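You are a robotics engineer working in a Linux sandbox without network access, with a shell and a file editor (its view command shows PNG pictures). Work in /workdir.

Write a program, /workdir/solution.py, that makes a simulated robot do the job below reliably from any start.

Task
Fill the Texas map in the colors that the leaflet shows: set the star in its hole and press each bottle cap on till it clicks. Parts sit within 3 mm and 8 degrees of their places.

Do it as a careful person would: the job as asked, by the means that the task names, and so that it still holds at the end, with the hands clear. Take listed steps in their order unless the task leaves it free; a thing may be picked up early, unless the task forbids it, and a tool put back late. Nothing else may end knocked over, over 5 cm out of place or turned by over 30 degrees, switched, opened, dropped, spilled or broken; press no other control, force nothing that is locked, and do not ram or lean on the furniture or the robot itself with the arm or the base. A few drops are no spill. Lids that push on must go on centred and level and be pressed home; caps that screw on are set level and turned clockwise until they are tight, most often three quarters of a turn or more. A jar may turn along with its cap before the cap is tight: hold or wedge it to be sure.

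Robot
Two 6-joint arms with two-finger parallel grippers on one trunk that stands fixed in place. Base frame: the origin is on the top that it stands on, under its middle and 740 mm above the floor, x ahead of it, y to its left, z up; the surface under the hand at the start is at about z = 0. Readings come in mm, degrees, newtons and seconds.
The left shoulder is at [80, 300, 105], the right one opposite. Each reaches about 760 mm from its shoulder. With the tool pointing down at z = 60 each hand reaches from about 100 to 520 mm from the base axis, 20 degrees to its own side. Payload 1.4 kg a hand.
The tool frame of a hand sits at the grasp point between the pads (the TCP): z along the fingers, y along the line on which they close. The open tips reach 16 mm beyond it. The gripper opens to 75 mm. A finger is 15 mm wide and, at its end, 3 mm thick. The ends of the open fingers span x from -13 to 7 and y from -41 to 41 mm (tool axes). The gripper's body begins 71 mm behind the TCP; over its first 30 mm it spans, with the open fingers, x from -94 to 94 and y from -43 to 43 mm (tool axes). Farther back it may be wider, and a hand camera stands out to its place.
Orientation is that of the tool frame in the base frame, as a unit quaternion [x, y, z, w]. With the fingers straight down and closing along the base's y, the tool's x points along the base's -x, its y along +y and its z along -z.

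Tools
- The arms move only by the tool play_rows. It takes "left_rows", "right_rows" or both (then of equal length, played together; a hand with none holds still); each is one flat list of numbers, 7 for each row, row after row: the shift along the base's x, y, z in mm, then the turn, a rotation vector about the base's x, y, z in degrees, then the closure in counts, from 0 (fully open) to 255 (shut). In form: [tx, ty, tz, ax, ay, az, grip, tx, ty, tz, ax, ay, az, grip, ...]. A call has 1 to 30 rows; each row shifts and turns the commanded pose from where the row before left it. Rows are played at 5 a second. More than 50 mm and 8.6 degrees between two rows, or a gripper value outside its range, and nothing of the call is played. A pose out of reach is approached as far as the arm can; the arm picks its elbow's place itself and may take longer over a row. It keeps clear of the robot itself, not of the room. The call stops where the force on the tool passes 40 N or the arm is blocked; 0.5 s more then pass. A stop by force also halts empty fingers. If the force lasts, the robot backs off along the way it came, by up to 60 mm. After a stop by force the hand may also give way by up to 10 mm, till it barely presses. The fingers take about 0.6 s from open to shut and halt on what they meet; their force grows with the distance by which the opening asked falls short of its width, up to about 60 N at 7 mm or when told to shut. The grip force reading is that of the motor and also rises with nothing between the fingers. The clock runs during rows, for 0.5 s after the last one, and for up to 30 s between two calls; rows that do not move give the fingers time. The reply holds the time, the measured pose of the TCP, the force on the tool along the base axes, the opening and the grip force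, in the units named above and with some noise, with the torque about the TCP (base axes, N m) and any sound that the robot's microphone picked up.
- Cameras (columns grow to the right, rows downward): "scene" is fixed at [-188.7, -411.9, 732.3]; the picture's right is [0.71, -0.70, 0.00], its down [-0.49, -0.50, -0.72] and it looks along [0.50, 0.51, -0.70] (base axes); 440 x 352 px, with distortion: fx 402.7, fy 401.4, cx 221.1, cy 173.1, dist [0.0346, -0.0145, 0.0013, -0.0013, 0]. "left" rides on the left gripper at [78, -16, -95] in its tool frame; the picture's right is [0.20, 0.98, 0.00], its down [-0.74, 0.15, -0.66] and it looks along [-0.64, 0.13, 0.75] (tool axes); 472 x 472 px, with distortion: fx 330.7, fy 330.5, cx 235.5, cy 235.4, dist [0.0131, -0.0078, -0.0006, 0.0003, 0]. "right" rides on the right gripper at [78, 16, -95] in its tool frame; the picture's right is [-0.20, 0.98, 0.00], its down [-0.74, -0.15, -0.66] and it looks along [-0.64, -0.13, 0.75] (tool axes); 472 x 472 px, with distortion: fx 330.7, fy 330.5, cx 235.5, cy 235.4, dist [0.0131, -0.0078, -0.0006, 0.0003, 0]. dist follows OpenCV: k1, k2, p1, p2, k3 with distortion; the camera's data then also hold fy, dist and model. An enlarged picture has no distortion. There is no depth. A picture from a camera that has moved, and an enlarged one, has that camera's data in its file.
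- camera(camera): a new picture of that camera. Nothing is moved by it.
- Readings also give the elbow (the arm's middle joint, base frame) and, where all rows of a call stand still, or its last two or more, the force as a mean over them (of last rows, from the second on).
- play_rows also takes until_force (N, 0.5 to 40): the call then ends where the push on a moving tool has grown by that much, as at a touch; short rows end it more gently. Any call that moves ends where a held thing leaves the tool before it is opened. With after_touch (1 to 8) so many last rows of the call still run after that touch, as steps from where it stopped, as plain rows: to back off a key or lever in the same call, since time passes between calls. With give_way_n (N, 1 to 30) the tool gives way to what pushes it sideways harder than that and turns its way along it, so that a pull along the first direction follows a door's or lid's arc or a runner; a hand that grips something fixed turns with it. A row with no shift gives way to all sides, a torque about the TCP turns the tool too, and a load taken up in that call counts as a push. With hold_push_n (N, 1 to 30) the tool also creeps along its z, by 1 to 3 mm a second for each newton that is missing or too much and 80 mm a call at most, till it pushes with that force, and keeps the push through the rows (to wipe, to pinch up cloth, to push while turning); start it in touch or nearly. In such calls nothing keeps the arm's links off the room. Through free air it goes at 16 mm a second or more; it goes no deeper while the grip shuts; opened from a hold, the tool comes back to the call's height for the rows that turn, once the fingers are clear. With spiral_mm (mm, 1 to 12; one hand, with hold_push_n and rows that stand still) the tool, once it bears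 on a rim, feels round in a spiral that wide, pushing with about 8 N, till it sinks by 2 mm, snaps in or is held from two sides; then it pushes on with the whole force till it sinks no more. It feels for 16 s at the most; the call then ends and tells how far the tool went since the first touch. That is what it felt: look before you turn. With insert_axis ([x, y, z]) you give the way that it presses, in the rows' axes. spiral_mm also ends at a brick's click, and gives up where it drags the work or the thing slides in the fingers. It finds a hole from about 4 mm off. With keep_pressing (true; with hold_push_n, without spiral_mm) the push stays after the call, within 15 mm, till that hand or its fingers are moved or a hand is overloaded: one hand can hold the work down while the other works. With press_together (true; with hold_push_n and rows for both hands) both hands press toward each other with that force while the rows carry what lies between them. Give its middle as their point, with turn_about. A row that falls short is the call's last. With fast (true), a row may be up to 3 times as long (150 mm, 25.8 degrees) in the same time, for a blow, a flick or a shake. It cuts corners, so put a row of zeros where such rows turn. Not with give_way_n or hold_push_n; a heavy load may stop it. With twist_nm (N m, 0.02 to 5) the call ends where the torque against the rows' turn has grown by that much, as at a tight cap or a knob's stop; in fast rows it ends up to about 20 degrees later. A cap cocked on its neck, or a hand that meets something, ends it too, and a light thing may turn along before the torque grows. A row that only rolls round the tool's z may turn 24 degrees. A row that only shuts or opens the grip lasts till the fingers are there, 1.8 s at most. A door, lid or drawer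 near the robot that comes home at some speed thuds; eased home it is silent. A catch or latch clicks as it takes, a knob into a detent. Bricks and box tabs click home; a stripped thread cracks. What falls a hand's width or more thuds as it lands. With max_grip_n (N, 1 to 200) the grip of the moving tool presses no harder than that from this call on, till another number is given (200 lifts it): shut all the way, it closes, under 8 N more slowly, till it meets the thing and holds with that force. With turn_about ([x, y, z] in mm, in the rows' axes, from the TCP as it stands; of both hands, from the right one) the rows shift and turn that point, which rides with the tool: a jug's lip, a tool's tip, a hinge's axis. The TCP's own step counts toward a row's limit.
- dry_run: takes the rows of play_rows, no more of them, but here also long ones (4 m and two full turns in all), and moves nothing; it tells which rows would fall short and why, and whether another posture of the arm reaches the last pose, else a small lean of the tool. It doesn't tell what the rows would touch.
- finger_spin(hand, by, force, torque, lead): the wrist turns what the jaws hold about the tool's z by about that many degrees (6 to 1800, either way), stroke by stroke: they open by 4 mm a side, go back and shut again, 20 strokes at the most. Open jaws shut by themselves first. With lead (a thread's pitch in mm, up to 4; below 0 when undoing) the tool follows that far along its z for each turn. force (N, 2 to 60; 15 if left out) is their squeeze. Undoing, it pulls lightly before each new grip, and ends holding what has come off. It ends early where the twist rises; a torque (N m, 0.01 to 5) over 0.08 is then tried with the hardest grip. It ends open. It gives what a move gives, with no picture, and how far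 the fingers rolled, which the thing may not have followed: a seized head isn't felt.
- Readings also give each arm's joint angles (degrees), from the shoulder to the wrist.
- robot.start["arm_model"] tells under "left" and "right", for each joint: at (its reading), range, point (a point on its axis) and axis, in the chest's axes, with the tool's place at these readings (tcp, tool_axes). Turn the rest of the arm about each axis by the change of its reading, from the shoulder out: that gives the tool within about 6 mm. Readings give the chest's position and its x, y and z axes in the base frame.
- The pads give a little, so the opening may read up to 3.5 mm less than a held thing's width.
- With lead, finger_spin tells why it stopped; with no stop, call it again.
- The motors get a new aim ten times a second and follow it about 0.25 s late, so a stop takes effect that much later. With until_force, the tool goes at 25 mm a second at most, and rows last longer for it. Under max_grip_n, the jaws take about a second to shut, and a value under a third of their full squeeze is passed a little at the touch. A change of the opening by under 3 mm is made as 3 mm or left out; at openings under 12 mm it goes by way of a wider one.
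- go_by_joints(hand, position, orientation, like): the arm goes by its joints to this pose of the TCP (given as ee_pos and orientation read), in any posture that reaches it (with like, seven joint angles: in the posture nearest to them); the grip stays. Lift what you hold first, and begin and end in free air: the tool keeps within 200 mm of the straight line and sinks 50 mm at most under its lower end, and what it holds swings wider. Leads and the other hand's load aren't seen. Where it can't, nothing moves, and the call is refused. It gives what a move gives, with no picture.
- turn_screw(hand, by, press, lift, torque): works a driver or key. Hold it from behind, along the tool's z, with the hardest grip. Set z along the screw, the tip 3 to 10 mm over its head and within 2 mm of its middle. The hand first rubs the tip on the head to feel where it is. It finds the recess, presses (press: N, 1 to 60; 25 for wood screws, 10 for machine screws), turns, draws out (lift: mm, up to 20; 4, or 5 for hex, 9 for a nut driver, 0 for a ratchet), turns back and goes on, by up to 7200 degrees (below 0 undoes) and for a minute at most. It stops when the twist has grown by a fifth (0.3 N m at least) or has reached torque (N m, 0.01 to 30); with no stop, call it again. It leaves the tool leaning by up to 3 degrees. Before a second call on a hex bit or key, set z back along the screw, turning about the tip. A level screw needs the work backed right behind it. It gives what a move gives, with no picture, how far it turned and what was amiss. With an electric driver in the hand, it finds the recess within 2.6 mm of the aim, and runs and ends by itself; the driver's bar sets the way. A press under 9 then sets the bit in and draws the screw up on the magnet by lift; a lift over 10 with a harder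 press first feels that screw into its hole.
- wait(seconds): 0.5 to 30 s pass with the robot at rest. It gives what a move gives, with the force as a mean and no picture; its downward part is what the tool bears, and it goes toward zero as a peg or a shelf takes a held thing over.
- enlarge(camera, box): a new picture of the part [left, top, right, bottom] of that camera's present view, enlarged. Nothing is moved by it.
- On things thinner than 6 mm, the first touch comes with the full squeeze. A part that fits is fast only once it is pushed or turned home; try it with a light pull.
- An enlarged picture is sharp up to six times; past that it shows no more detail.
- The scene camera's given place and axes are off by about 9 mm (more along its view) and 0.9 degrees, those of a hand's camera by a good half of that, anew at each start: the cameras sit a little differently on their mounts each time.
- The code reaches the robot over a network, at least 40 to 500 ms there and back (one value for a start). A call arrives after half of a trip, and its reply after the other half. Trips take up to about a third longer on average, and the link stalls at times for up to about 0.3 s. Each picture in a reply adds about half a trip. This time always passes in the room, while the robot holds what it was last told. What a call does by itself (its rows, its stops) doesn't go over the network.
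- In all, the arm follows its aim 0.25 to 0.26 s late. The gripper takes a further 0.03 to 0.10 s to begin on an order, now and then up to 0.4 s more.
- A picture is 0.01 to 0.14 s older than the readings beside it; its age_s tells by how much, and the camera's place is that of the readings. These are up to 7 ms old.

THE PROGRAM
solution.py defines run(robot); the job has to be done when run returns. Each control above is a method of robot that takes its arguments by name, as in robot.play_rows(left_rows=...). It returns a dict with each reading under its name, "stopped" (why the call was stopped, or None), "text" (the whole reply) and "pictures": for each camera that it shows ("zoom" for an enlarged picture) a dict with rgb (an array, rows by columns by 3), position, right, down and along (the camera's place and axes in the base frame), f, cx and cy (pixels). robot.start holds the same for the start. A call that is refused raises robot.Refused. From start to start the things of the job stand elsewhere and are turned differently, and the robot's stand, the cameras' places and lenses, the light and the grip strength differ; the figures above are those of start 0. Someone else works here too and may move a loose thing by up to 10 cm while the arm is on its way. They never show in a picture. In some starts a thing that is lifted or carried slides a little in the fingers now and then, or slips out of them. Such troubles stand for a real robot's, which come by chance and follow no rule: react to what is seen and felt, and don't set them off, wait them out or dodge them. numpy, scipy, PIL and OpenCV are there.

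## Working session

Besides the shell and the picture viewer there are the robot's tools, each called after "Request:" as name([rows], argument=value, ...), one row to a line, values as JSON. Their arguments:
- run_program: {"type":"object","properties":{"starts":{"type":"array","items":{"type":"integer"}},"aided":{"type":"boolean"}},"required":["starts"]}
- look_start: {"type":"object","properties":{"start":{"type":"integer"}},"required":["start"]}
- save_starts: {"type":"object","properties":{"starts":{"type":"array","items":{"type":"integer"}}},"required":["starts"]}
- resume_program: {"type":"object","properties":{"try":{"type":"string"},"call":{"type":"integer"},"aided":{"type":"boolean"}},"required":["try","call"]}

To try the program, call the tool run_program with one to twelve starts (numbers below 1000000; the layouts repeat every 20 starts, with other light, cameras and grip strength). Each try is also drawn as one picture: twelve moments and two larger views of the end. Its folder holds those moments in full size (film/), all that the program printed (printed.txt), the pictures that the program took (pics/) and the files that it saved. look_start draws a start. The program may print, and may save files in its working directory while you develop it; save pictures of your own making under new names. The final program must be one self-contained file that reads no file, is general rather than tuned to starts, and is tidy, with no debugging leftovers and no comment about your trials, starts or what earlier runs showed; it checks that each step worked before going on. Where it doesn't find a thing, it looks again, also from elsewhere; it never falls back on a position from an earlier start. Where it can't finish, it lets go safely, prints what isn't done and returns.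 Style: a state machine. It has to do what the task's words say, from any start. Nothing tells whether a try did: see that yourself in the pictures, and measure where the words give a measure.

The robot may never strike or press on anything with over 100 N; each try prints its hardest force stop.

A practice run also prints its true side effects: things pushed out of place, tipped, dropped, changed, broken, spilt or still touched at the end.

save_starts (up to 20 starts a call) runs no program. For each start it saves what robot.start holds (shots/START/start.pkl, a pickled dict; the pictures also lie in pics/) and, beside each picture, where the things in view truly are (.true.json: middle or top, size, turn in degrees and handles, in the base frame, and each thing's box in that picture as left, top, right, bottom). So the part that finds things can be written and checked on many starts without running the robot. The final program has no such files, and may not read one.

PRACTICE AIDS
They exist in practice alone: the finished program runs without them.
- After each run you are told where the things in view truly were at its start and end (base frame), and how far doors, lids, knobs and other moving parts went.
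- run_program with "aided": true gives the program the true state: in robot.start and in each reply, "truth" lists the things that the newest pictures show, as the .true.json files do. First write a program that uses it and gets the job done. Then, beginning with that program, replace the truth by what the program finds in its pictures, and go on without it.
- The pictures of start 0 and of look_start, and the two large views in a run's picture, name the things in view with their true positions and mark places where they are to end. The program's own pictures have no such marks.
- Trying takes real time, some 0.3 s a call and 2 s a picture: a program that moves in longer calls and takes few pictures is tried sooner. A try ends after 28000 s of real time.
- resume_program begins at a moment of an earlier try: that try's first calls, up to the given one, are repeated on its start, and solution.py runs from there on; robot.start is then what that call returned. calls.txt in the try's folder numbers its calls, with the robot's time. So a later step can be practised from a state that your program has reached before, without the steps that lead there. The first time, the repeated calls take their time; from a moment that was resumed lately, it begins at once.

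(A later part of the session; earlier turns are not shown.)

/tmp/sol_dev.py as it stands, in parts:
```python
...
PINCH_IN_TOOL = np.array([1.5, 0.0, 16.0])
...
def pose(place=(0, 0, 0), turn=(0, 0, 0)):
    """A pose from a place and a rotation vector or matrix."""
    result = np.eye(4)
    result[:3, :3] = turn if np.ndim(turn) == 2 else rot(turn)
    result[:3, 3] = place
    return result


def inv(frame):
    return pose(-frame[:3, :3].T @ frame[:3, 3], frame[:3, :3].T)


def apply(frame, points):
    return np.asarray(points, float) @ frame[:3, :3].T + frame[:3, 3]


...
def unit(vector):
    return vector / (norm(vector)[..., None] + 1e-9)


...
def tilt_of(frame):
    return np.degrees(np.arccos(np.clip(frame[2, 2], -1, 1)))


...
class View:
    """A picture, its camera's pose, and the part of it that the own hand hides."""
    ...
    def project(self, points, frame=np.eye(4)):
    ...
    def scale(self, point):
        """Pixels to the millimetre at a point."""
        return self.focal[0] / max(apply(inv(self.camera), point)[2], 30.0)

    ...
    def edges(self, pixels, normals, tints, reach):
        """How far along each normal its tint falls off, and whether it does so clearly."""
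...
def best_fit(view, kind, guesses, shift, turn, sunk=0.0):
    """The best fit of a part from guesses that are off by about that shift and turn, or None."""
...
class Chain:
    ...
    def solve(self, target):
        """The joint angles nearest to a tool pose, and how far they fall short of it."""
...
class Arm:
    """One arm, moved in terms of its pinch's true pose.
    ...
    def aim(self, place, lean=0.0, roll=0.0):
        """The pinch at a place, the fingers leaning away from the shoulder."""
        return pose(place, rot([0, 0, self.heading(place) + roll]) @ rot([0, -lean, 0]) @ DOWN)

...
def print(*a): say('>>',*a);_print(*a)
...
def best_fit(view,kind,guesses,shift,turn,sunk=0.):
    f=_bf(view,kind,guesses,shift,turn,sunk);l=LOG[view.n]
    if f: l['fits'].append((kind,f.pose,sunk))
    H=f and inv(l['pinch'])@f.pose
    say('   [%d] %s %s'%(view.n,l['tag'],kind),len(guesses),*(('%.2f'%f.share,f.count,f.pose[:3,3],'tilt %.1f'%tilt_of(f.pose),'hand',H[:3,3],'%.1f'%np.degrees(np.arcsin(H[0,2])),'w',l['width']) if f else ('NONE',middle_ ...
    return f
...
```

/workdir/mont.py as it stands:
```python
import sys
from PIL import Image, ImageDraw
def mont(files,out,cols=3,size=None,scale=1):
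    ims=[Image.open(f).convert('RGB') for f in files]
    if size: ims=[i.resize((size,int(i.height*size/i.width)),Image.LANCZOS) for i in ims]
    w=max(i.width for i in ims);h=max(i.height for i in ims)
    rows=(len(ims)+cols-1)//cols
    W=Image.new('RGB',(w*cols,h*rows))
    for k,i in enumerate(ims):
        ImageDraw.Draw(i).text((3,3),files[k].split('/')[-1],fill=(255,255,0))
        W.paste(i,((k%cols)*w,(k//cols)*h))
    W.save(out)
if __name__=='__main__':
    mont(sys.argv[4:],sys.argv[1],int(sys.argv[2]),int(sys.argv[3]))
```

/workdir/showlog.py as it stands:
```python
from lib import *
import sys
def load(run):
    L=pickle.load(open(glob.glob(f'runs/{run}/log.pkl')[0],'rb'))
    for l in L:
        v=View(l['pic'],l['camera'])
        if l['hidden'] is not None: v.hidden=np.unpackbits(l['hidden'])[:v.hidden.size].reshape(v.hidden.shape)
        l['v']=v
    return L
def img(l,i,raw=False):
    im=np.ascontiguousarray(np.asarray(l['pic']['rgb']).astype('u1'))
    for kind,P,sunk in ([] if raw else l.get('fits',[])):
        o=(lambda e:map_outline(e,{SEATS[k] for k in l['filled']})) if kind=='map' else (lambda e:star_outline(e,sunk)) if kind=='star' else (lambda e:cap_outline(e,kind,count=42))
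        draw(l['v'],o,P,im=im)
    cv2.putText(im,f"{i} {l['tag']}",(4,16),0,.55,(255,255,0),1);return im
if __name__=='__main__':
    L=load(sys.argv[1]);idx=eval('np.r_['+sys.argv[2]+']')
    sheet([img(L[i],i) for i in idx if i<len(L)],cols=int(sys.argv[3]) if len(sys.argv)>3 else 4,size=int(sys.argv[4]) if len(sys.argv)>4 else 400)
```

View /workdir/runs/018_start2/film.png

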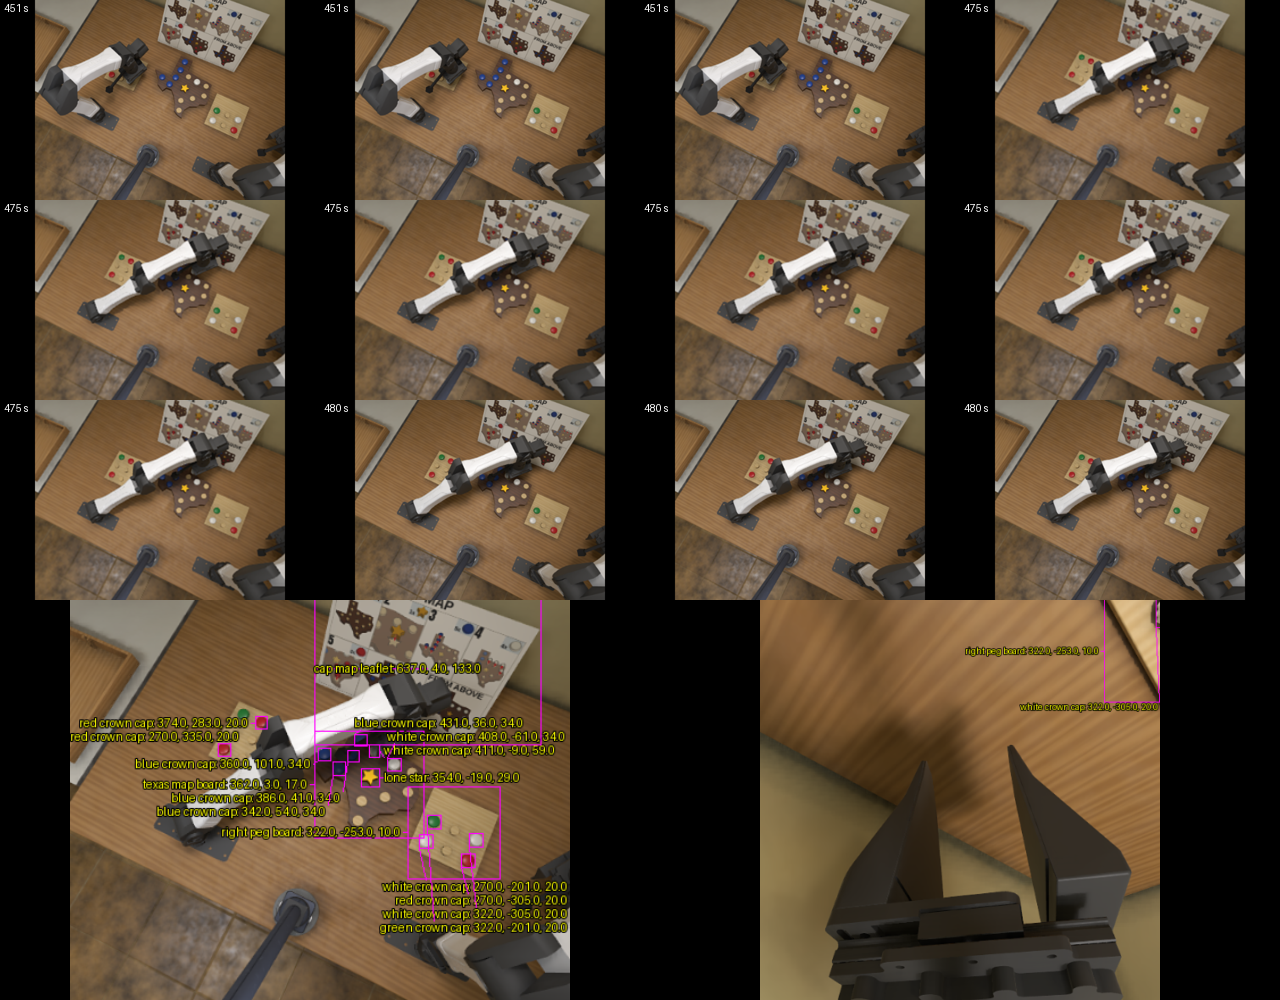

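```bash
cd /workdir; cat runs/018_start2/printed.txt | head -3; python3 -c "
import pickle
s=pickle.load(open('shots/2/start.pkl','rb'));print(s['arm_model']['left'])"; ls runs/018_start2/film
```

```text
454.4 [423.9, -36.2, 77.3] [42.7, 57.3, 0.0, 29.4, 80.0, 89.1, -3.4] lean 13.3 [-8.6, 8.1, -4.1] [-0.34, -0.39, -0.04] [[418.0, -15.0, 43.0]] None
[[-148.0, 173.0], [-88.0, 118.0], [0.0, 0.0], [2.0, 175.0], [-88.0, 88.0], [2.0, 178.0], [-118.0, 118.0]]
455.9 [424.7, -36.5, 75.0] [42.7, 57.5, 0.0, 29.6, 79.7, 89.0, -3.4] lean 13.2 [-6.7, 6.3, -4.7] [-0.36, -0.41, 0.0] [[428.0, -24.0, 56.0]] None
{'at': [0.27, 24.64, 0.0, 77.43, 77.48, 89.86, 0.36], 'range': [[-148.0, 173.0], [-88.0, 118.0], [0.0, 0.0], [2.0, 175.0], [-88.0, 88.0], [2.0, 178.0], [-118.0, 118.0]], 'point': [[60.0, 300.0, -40.9], [80.0, 299.9, 0.0], [80.0, 299.9, 0.0], [190.1, 299.4, 240.0], [442.2, 298.2, 247.4], [482.3, 298.0, 173.7], [443.1, 298.1, 138.1]], 'axis': [[0.0, 0.0, -1.0], [0.0047, 1.0, 0.0], [0.0, 0.0, 0.0], [0.0047, 1.0, 0.0], [0.0047, 1.0, 0.0], [1.0, -0.0047, 0.0079], [-0.0079, 0.0024, 1.0]], 'slides': [False, False, False, False, False, False, False], 'tcp': [400.1, 297.7, 6.8], 'tool_axes': [[-1.0, -0.0016, -0.0079], [-0.0015, 1.0, -0.0024], [0.0079, -0.0024, -1.0]]}
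00_451s.png
01_451s.png
02_451s.png
03_475s.png
04_475s.png
05_475s.png
06_475s.png
07_475s.png
08_475s.png
09_480s.png
10_480s.png
11_480s.png
```

```bash
cd /workdir; cat > solution.py <<'EOF'
import numpy as np
def run(robot):
    def show(r,tag=''):
        q=r['left_joint angles']
        print(tag,r['left_ee_pos'],q[:2]+q[3:],'lean %.1f'%(180-q[1]-q[3]-q[4]),r['left_contact_force'],r['left_torque'][:2],[t['centre'] for t in r.get('truth',[]) if t['name'].startswith('white') and t['centre'][2]>36],r['stopped'] or '',file=F)
    F=open('out.txt','w')
    def mv(s,n,tag): show(robot.play_rows(left_rows=list(map(float,list(np.array(s)/n)+[255]))*n+[0,0,0,0,0,0,255]),tag)
    mv([0,0,0,0,0,60],8,'roll')
    for i in range(5): mv([0,0,5,0,0,0],2,'up')
    mv([-100,92,0,0,0,-60],8,'in')
    for i in range(7): mv([0,0,0,2.04,2.2,0],2,'lean-')
    F.close()
EOF
```

```text
(no output)
```

Request:
resume_program(try="015_start2", call=301, aided=true)

```text
start 2: the program ran to its end; ended at 478 s after 14 calls; force stops 0; side effects: cm white is still touched; picture: runs/019_start2/film.png
truly, at the start (base frame, mm): texas map board middle [362.0, 3.0, 17.0], turned -92.0 degrees; lone star middle [376.0, -253.0, 22.0], turned -90.0 degrees; red crown cap middle [270.0, 335.0, 20.0], turned -90.0 degrees; blue crown cap middle [270.0, 283.0, 20.0], turned -90.0 degrees; white crown cap middle [270.0, 231.0, 20.0], turned -90.0 degrees; blue crown cap middle [322.0, 335.0, 20.0], turned -90.0 degrees; white crown cap middle [322.0, 283.0, 20.0], turned -90.0 degrees; blue crown cap middle [322.0, 231.0, 20.0], turned -90.0 degrees; red crown cap middle [374.0, 283.0, 20.0], turned -90.0 degrees; white crown cap middle [270.0, -201.0, 20.0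], turned -90.0 degrees; blue crown cap middle [270.0, -253.0, 20.0], turned -90.0 degrees; red crown cap middle [270.0, -305.0, 20.0], turned -90.0 degrees; blue crown cap middle [322.0, -253.0, 20.0], turned -90.0 degrees; white crown cap middle [322.0, -305.0, 20.0], turned -90.0 degrees; green crown cap middle [374.0, 335.0, 20.0], turned -90.0 degrees; left peg board middle [322.0, 283.0, 10.0], turned -90.0 degrees
truly, at the end (base frame, mm): texas map board middle [362.0, 3.0, 17.0], turned -92.0 degrees; lone star middle [354.0, -19.0, 29.0], turned -20.0 degrees; red crown cap middle [270.0, 335.0, 20.0], turned -90.0 degrees; white crown cap middle [321.0, 77.0, 78.0], turned -112.0 degrees; blue crown cap middle [360.0, 101.0, 34.0], turned -135.0 degrees; white crown cap middle [408.0, -61.0, 34.0], turned -135.0 degrees; red crown cap middle [374.0, 283.0, 20.0], turned -90.0 degrees; white crown cap middle [270.0, -201.0, 20.0], turned -90.0 degrees; blue crown cap middle [386.0, 41.0, 34.0], turned -3.0 degrees; red crown cap middle [270.0, -305.0, 20.0], turned -90.0 degrees; blue crown cap middle [342.0, 54.0, 34.0], turned -51.0 degrees; white crown cap middle [322.0, -305.0, 20.0], turned -90.0 degrees; right peg board middle [322.0, -253.0, 10.0], turned -90.0 degrees; left peg board middle [322.0, 283.0, 10.0], turned -90.0 degrees; green crown cap middle [322.0, -201.0, 20.0], turned -90.0 degrees; green crown cap middle [374.0, 335.0, 20.0], turned -90.0 degrees
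```

```bash
cd /workdir; cat runs/019_start2/out.txt
```

```text
roll [424.2, -37.6, 77.2] [41.2, 55.0, 33.8, 81.3, 97.4, 54.3] lean 9.9 [-2.2, 1.7, -1.4] [-0.39, -0.42] [[430.0, -25.0, 59.0]] 
up [431.1, -44.2, 82.9] [41.3, 55.6, 31.4, 80.8, 97.4, 54.3] lean 12.2 [-7.3, 6.5, -5.6] [-0.65, -0.75] [[438.0, -31.0, 64.0]] 
up [436.2, -49.2, 86.2] [41.3, 56.3, 29.6, 80.3, 97.4, 54.4] lean 13.8 [3.1, -2.0, -3.0] [-0.83, -0.89] [[443.0, -36.0, 66.0]] 
up [431.1, -43.7, 89.2] [41.2, 54.9, 31.4, 80.9, 97.4, 54.6] lean 12.8 [-6.4, 5.4, -5.8] [-0.66, -0.77] [[438.0, -32.0, 70.0]] 
up [433.7, -46.5, 92.0] [41.3, 55.2, 30.4, 80.7, 97.4, 54.6] lean 13.7 [3.0, -2.1, -3.5] [-0.77, -0.85] [[441.0, -34.0, 72.0]] 
up [433.7, -46.5, 92.0] [41.3, 55.2, 30.4, 80.7, 97.4, 54.6] lean 13.7 [2.0, -1.8, -2.9] [-0.81, -0.87] [[441.0, -34.0, 72.0]] 
in [310.2, 69.2, 90.4] [42.4, 15.9, 93.3, 61.1, 88.5, -3.6] lean 9.7 [4.7, -4.4, 1.1] [0.04, 0.08] [[315.0, 82.0, 76.0]] 
lean- [311.4, 68.4, 90.7] [42.4, 18.8, 89.7, 64.6, 88.5, -3.6] lean 6.9 [-3.1, 2.2, -1.0] [0.0, -0.03] [[316.0, 81.0, 77.0]] 
lean- [311.0, 68.8, 91.3] [42.4, 21.5, 86.1, 68.4, 88.4, -3.6] lean 4.0 [-2.5, 2.1, -0.8] [0.03, -0.02] [[315.0, 81.0, 78.0]] 
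lean- [311.1, 68.4, 91.4] [42.4, 24.7, 81.9, 72.6, 88.4, -3.5] lean 0.8 [-2.8, 2.4, -2.2] [-0.05, -0.02] [[316.0, 81.0, 79.0]] 
lean- [311.0, 68.4, 91.4] [42.4, 27.5, 78.4, 76.1, 88.5, -3.5] lean -2.0 [-2.8, 3.5, -1.1] [-0.01, 0.0] [[316.0, 81.0, 80.0]] 
lean- [310.7, 69.0, 91.4] [42.4, 30.6, 74.5, 80.1, 88.5, -3.5] lean -5.2 [-4.0, 3.0, -2.1] [0.01, -0.04] [[315.0, 81.0, 81.0]] 
lean- [310.9, 67.9, 91.0] [42.5, 33.7, 70.5, 83.8, 88.6, -3.5] lean -8.0 [-3.8, 3.5, -1.4] [-0.06, 0.0] [[316.0, 81.0, 81.0]] 
lean- [316.6, 63.9, 87.8] [42.4, 36.3, 67.2, 85.2, 88.6, -3.5] lean -8.7 [-3.4, 4.0, -2.4] [-0.27, -0.27] [[321.0, 77.0, 78.0]] 
```

```bash
cd /workdir; cp /tmp/sol_dev.py solution.py; ls runs/014_start2/pics | grep png | wc -l; ls runs/014_start2/pics | grep zoom.png | sort -n | tail -90 | tr '\n' ' '; cat > t17.py <<'EOF'
from lib import *
s=pickle.load(open('shots/2/start.pkl','rb'))
class R: start=s
a=Arm(R,'left')
for z in (35,55,65):
  print('z',z)
  for r in (250,300,350,400,430,460,490,520,540):
    print(r,*['%5.0f/%3.0f'%tuple(a.chain.solve(a.aim(np.r_[a.base+[r,0],z],l)@inv(pose(PINCH_IN_TOOL)))[0][[3,2]]) for l in (0,5,10,15,20,25,30)])
EOF
python3 t17.py
```

```text
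1080
1637_zoom.png 1647_zoom.png 1657_zoom.png 1667_zoom.png 1676_zoom.png 1687_zoom.png 1697_zoom.png 1707_zoom.png 1725_zoom.png 1729_zoom.png 1733_zoom.png 1735_zoom.png 1736_zoom.png 1740_zoom.png 1752_zoom.png 1755_zoom.png 1759_zoom.png 1761_zoom.png 1762_zoom.png 1767_zoom.png 1771_zoom.png 1774_zoom.png 1778_zoom.png 1780_zoom.png 1781_zoom.png 1786_zoom.png 1789_zoom.png 1793_zoom.png 1795_zoom.png 1800_zoom.png 1810_zoom.png 1815_zoom.png 1819_zoom.png 1830_zoom.png 1833_zoom.png 1836_zoom.png 1840_zoom.png 1842_zoom.png 1851_zoom.png 1861_zoom.png 1876_zoom.png 1902_zoom.png 1912_zoom.png 1922_zoom.png 1940_zoom.png 1983_zoom.png 1997_zoom.png 2011_zoom.png 2025_zoom.png 2035_zoom.png 2049_zoom.png 2059_zoom.png 2130_zoom.png 2148_zoom.png 2170_zoom.png 2193_zoom.png 2231_zoom.png 2245_zoom.png 2279_zoom.png 2298_zoom.png 2311_zoom.png 2325_zoom.png 2335_zoom.png 2393_zoom.png 2411_zoom.png 2434_zoom.png 2456_zoom.png 2466_zoom.png 2488_zoom.png 2502_zoom.png 2512_zoom.png 2522_zoom.png 2536_zoom.png 2551_zoom.png 2561_zoom.png 2571_zoom.png 2581_zoom.png 2591_zoom.png 2605_zoom.png 2615_zoom.png 2629_zoom.png 2639_zoom.png 2653_zoom.png 2667_zoom.png 2677_zoom.png 2687_zoom.png 2698_zoom.png 2712_zoom.png 2722_zoom.png 2736_zoom.png z 35
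250    59/114    54/118    49/123    45/128    40/133    35/137    30/142
300    61/101    56/106    50/112    44/117    38/123    32/128    27/134
350    66/ 85    59/ 92    53/ 99    46/105    39/111    32/117    26/123
400    73/ 65    65/ 75    57/ 83    50/ 91    42/ 98    35/105    27/111
430    81/ 49    71/ 61    62/ 71    53/ 80    45/ 89    37/ 96    29/104
460    88/ 12    79/ 42    67/ 57    58/ 68    49/ 78    40/ 87    31/ 95
490    81/ 27    83/ 30    77/ 35    64/ 53    53/ 66    44/ 76    34/ 85
520    78/ 27    78/ 27    78/ 27    77/ 25    60/ 49    49/ 63    38/ 74
540    77/ 27    77/ 27    76/ 27    74/ 27    69/ 31    54/ 52    42/ 65
z 55
250    63/110    59/115    54/119    49/124    45/129    40/134    36/138
300    66/ 97    60/103    54/108    49/114    43/119    37/125    32/130
350    70/ 82    64/ 88    57/ 95    50/102    44/108    37/114    30/120
400    78/ 61    70/ 71    62/ 79    54/ 87    46/ 94    39/101    31/108
430    86/ 43    75/ 56    66/ 67    57/ 77    49/ 85    41/ 93    33/100
460    88/ 30    85/ 34    72/ 52    62/ 64    53/ 74    44/ 83    35/ 92
490    80/ 27    83/ 27    87/ 21    69/ 47    58/ 61    48/ 72    38/ 82
520    78/ 27    78/ 27    78/ 27    86/ 10    66/ 43    53/ 58    43/ 70
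540    77/ 27    77/ 27    77/ 27    76/ 27    79/ 14    59/ 46    46/ 61
z 65
250    66/108    61/113    56/118    52/122    47/127    43/131    38/136
300    68/ 95    62/101    57/106    51/112    45/117    40/123    34/128
350    72/ 80    66/ 87    59/ 93    53/100    46/106    39/112    33/118
400    80/ 59    72/ 68    64/ 77    56/ 85    49/ 93    41/100    34/107
430    88/ 38    78/ 54    68/ 65    60/ 74    51/ 83    43/ 91    35/ 99
460    88/ 27    88/ 28    75/ 49    64/ 62    55/ 72    46/ 81    37/ 90
490    80/ 27    82/ 27    88/ 14    72/ 44    60/ 59    50/ 70    41/ 80
520    78/ 27    78/ 27    78/ 27    80/ 24    69/ 39    56/ 56    45/ 68
540    77/ 27    77/ 27    77/ 27    76/ 27    83/  9    62/ 43    49/ 58
```

```bash
cd /workdir; P=runs/014_start2/pics; python3 mont.py v/a.png 6 260 $(for n in 1725 1729 1733 1735 1740 1752 1755 1759 1767 1771 1774 1778 1786 1789 1793 1800 1810 1815 1819 1830 1833 1836 1840 1851; do echo $P/${n}_zoom.png; done)
```

```text
(no output)
```

View /workdir/v/a.png

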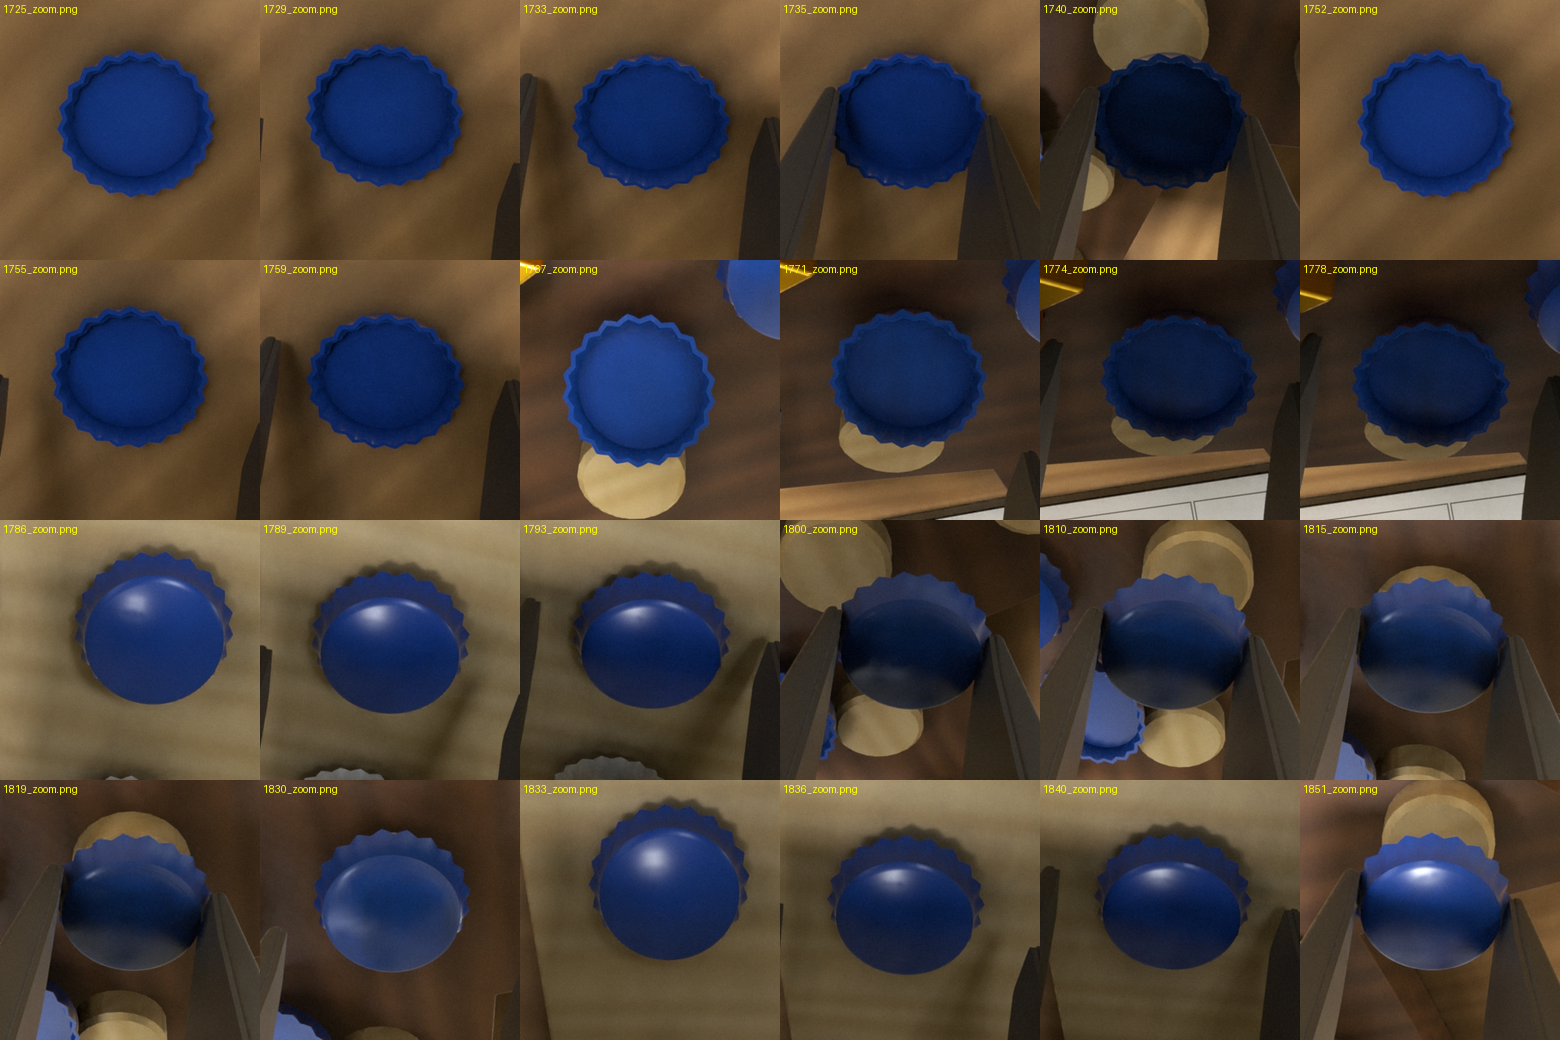

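```bash
cd /workdir; cat > t18.py <<'EOF'
from showlog import *
from PIL import Image
def teeth(view,kind,frame):
    eye=apply(inv(frame),view.camera[:3,3])
    side=np.sign(eye[2])
    ang=np.arctan2(-eye[1],-eye[0])+np.radians(np.arange(-52,53,2.))
    out=np.c_[np.cos(ang),np.sin(ang),0*ang]
    radius,z=CAP_CROWN if side>0 else CAP_SKIRT
    px=view.project(radius*out+[0,0,z],frame)
    n=unit(view.project((radius+1)*out+[0,0,z],frame)-px)
    sc=view.scale(frame[:3,3])
    miss,clear=view.edges(px,n,np.tile(TINT[kind],(len(px),1)),1.2*sc)
    miss=miss/sc
    res=miss-np.polyval(np.polyfit(ang,miss,4),ang)
    res=np.clip(res,-.6,.6)
    return max(2*abs(np.mean(res*np.exp(1j*k*ang))) for k in (19,21,23)),clear.mean()
P='runs/014_start2/pics/'
for n in (1725,1729,1733,1735,1752,1755,1759,1767,1771,1774,1786,1789,1793,1830,1833):
    j=json.load(open(P+f'{n}_zoom.json'));j['rgb']=np.array(Image.open(P+f'{n}_zoom.png').convert('RGB'))
    v=View(j);c=v.camera
    # guess from blob
    b=(v.image[...,2]-v.image[...,0])>15
    nn,lab,st,cen=cv2.connectedComponentsWithStats(b.astype('u1'));k=1+st[1:,4].argmax()
    d=31*v.focal[0]/st[k,2];p=apply(c,np.r_[(cen[k]-v.centre)/v.focal*d,d])
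    r=[]
    for flip in (0,180):
        f=best_fit(v,'blue',[pose(p,[flip,0,0])@pose([0,0,-3])],6,10)
        r.append('none' if not f else '%.2f tilt %.0f teeth %.2f %.2f'%(f.share,tilt_of(f.pose),*teeth(v,'blue',f.pose)))
    print(n,*r,sep=' | ')
for run in ('015_start2','015_start3','015_start6','015_start13'):
    L=load(run);T=[]
    for i,l in enumerate(L):
        if l['tag']=='zoom':
            for kind,Pp,s in l['fits']:
                if kind!='star': T.append((*teeth(l['v'],kind,Pp),i,tilt_of(Pp)))
    T=np.array(T);print(run,len(T),np.median(T[:,0]));print(T[np.argsort(-T[:,0])[:5]])
EOF
python3 t18.py
```

```text
1725 | 0.82 tilt 4 teeth 0.34 1.00 | 0.86 tilt 177 teeth 0.34 1.00
1729 | 0.82 tilt 4 teeth 0.30 1.00 | 0.84 tilt 178 teeth 0.33 1.00
1733 | none | none
1735 | 0.87 tilt 3 teeth 0.30 1.00 | none
1752 | 0.83 tilt 4 teeth 0.34 1.00 | 0.85 tilt 177 teeth 0.35 1.00
1755 | 0.81 tilt 5 teeth 0.34 1.00 | 0.84 tilt 178 teeth 0.32 1.00
1759 | none | none
1767 | 1.00 tilt 22 teeth 0.36 1.00 | 1.00 tilt 159 teeth 0.37 1.00
1771 | 0.82 tilt 14 teeth 0.30 1.00 | none
1774 | none | none
1786 | 1.00 tilt 2 teeth 0.01 1.00 | 1.00 tilt 168 teeth 0.00 1.00
1789 | 0.99 tilt 3 teeth 0.00 1.00 | 0.92 tilt 166 teeth 0.01 1.00
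1793 | 1.00 tilt 4 teeth 0.01 1.00 | 0.82 tilt 164 teeth 0.01 1.00
1830 | 1.00 tilt 4 teeth 0.01 1.00 | 0.93 tilt 167 teeth 0.01 1.00
1833 | 1.00 tilt 4 teeth 0.01 1.00 | 1.00 tilt 170 teeth 0.01 1.00
015_start2 90 0.008561607232772205
[[  0.09   0.79 150.     1.72]
 [  0.09   0.79 150.     1.41]
 [  0.08   0.64  87.     1.68]
 [  0.07   0.64  87.     1.13]
 [  0.04   1.    43.     9.22]]
015_start3 96 0.009492142809335793
[[  0.09   1.    98.   167.74]
 [  0.07   1.    97.   169.  ]
 [  0.07   1.   148.     1.4 ]
 [  0.06   1.   145.     3.1 ]
 [  0.04   1.   150.     0.21]]
015_start6 83 0.008254653593684158
[[  0.03   0.91 161.     0.68]
 [  0.03   0.98  44.     1.02]
 [  0.03   1.   166.     1.99]
 [  0.02   1.    26.     0.01]
 [  0.02   1.   142.     2.39]]
015_start13 104 0.007219921289544339
[[  0.21   0.74 108.     1.28]
 [  0.2    0.72 108.     1.34]
 [  0.12   0.64  96.     1.96]
 [  0.12   0.62  96.     1.73]
 [  0.04   1.   171.     2.82]]
```

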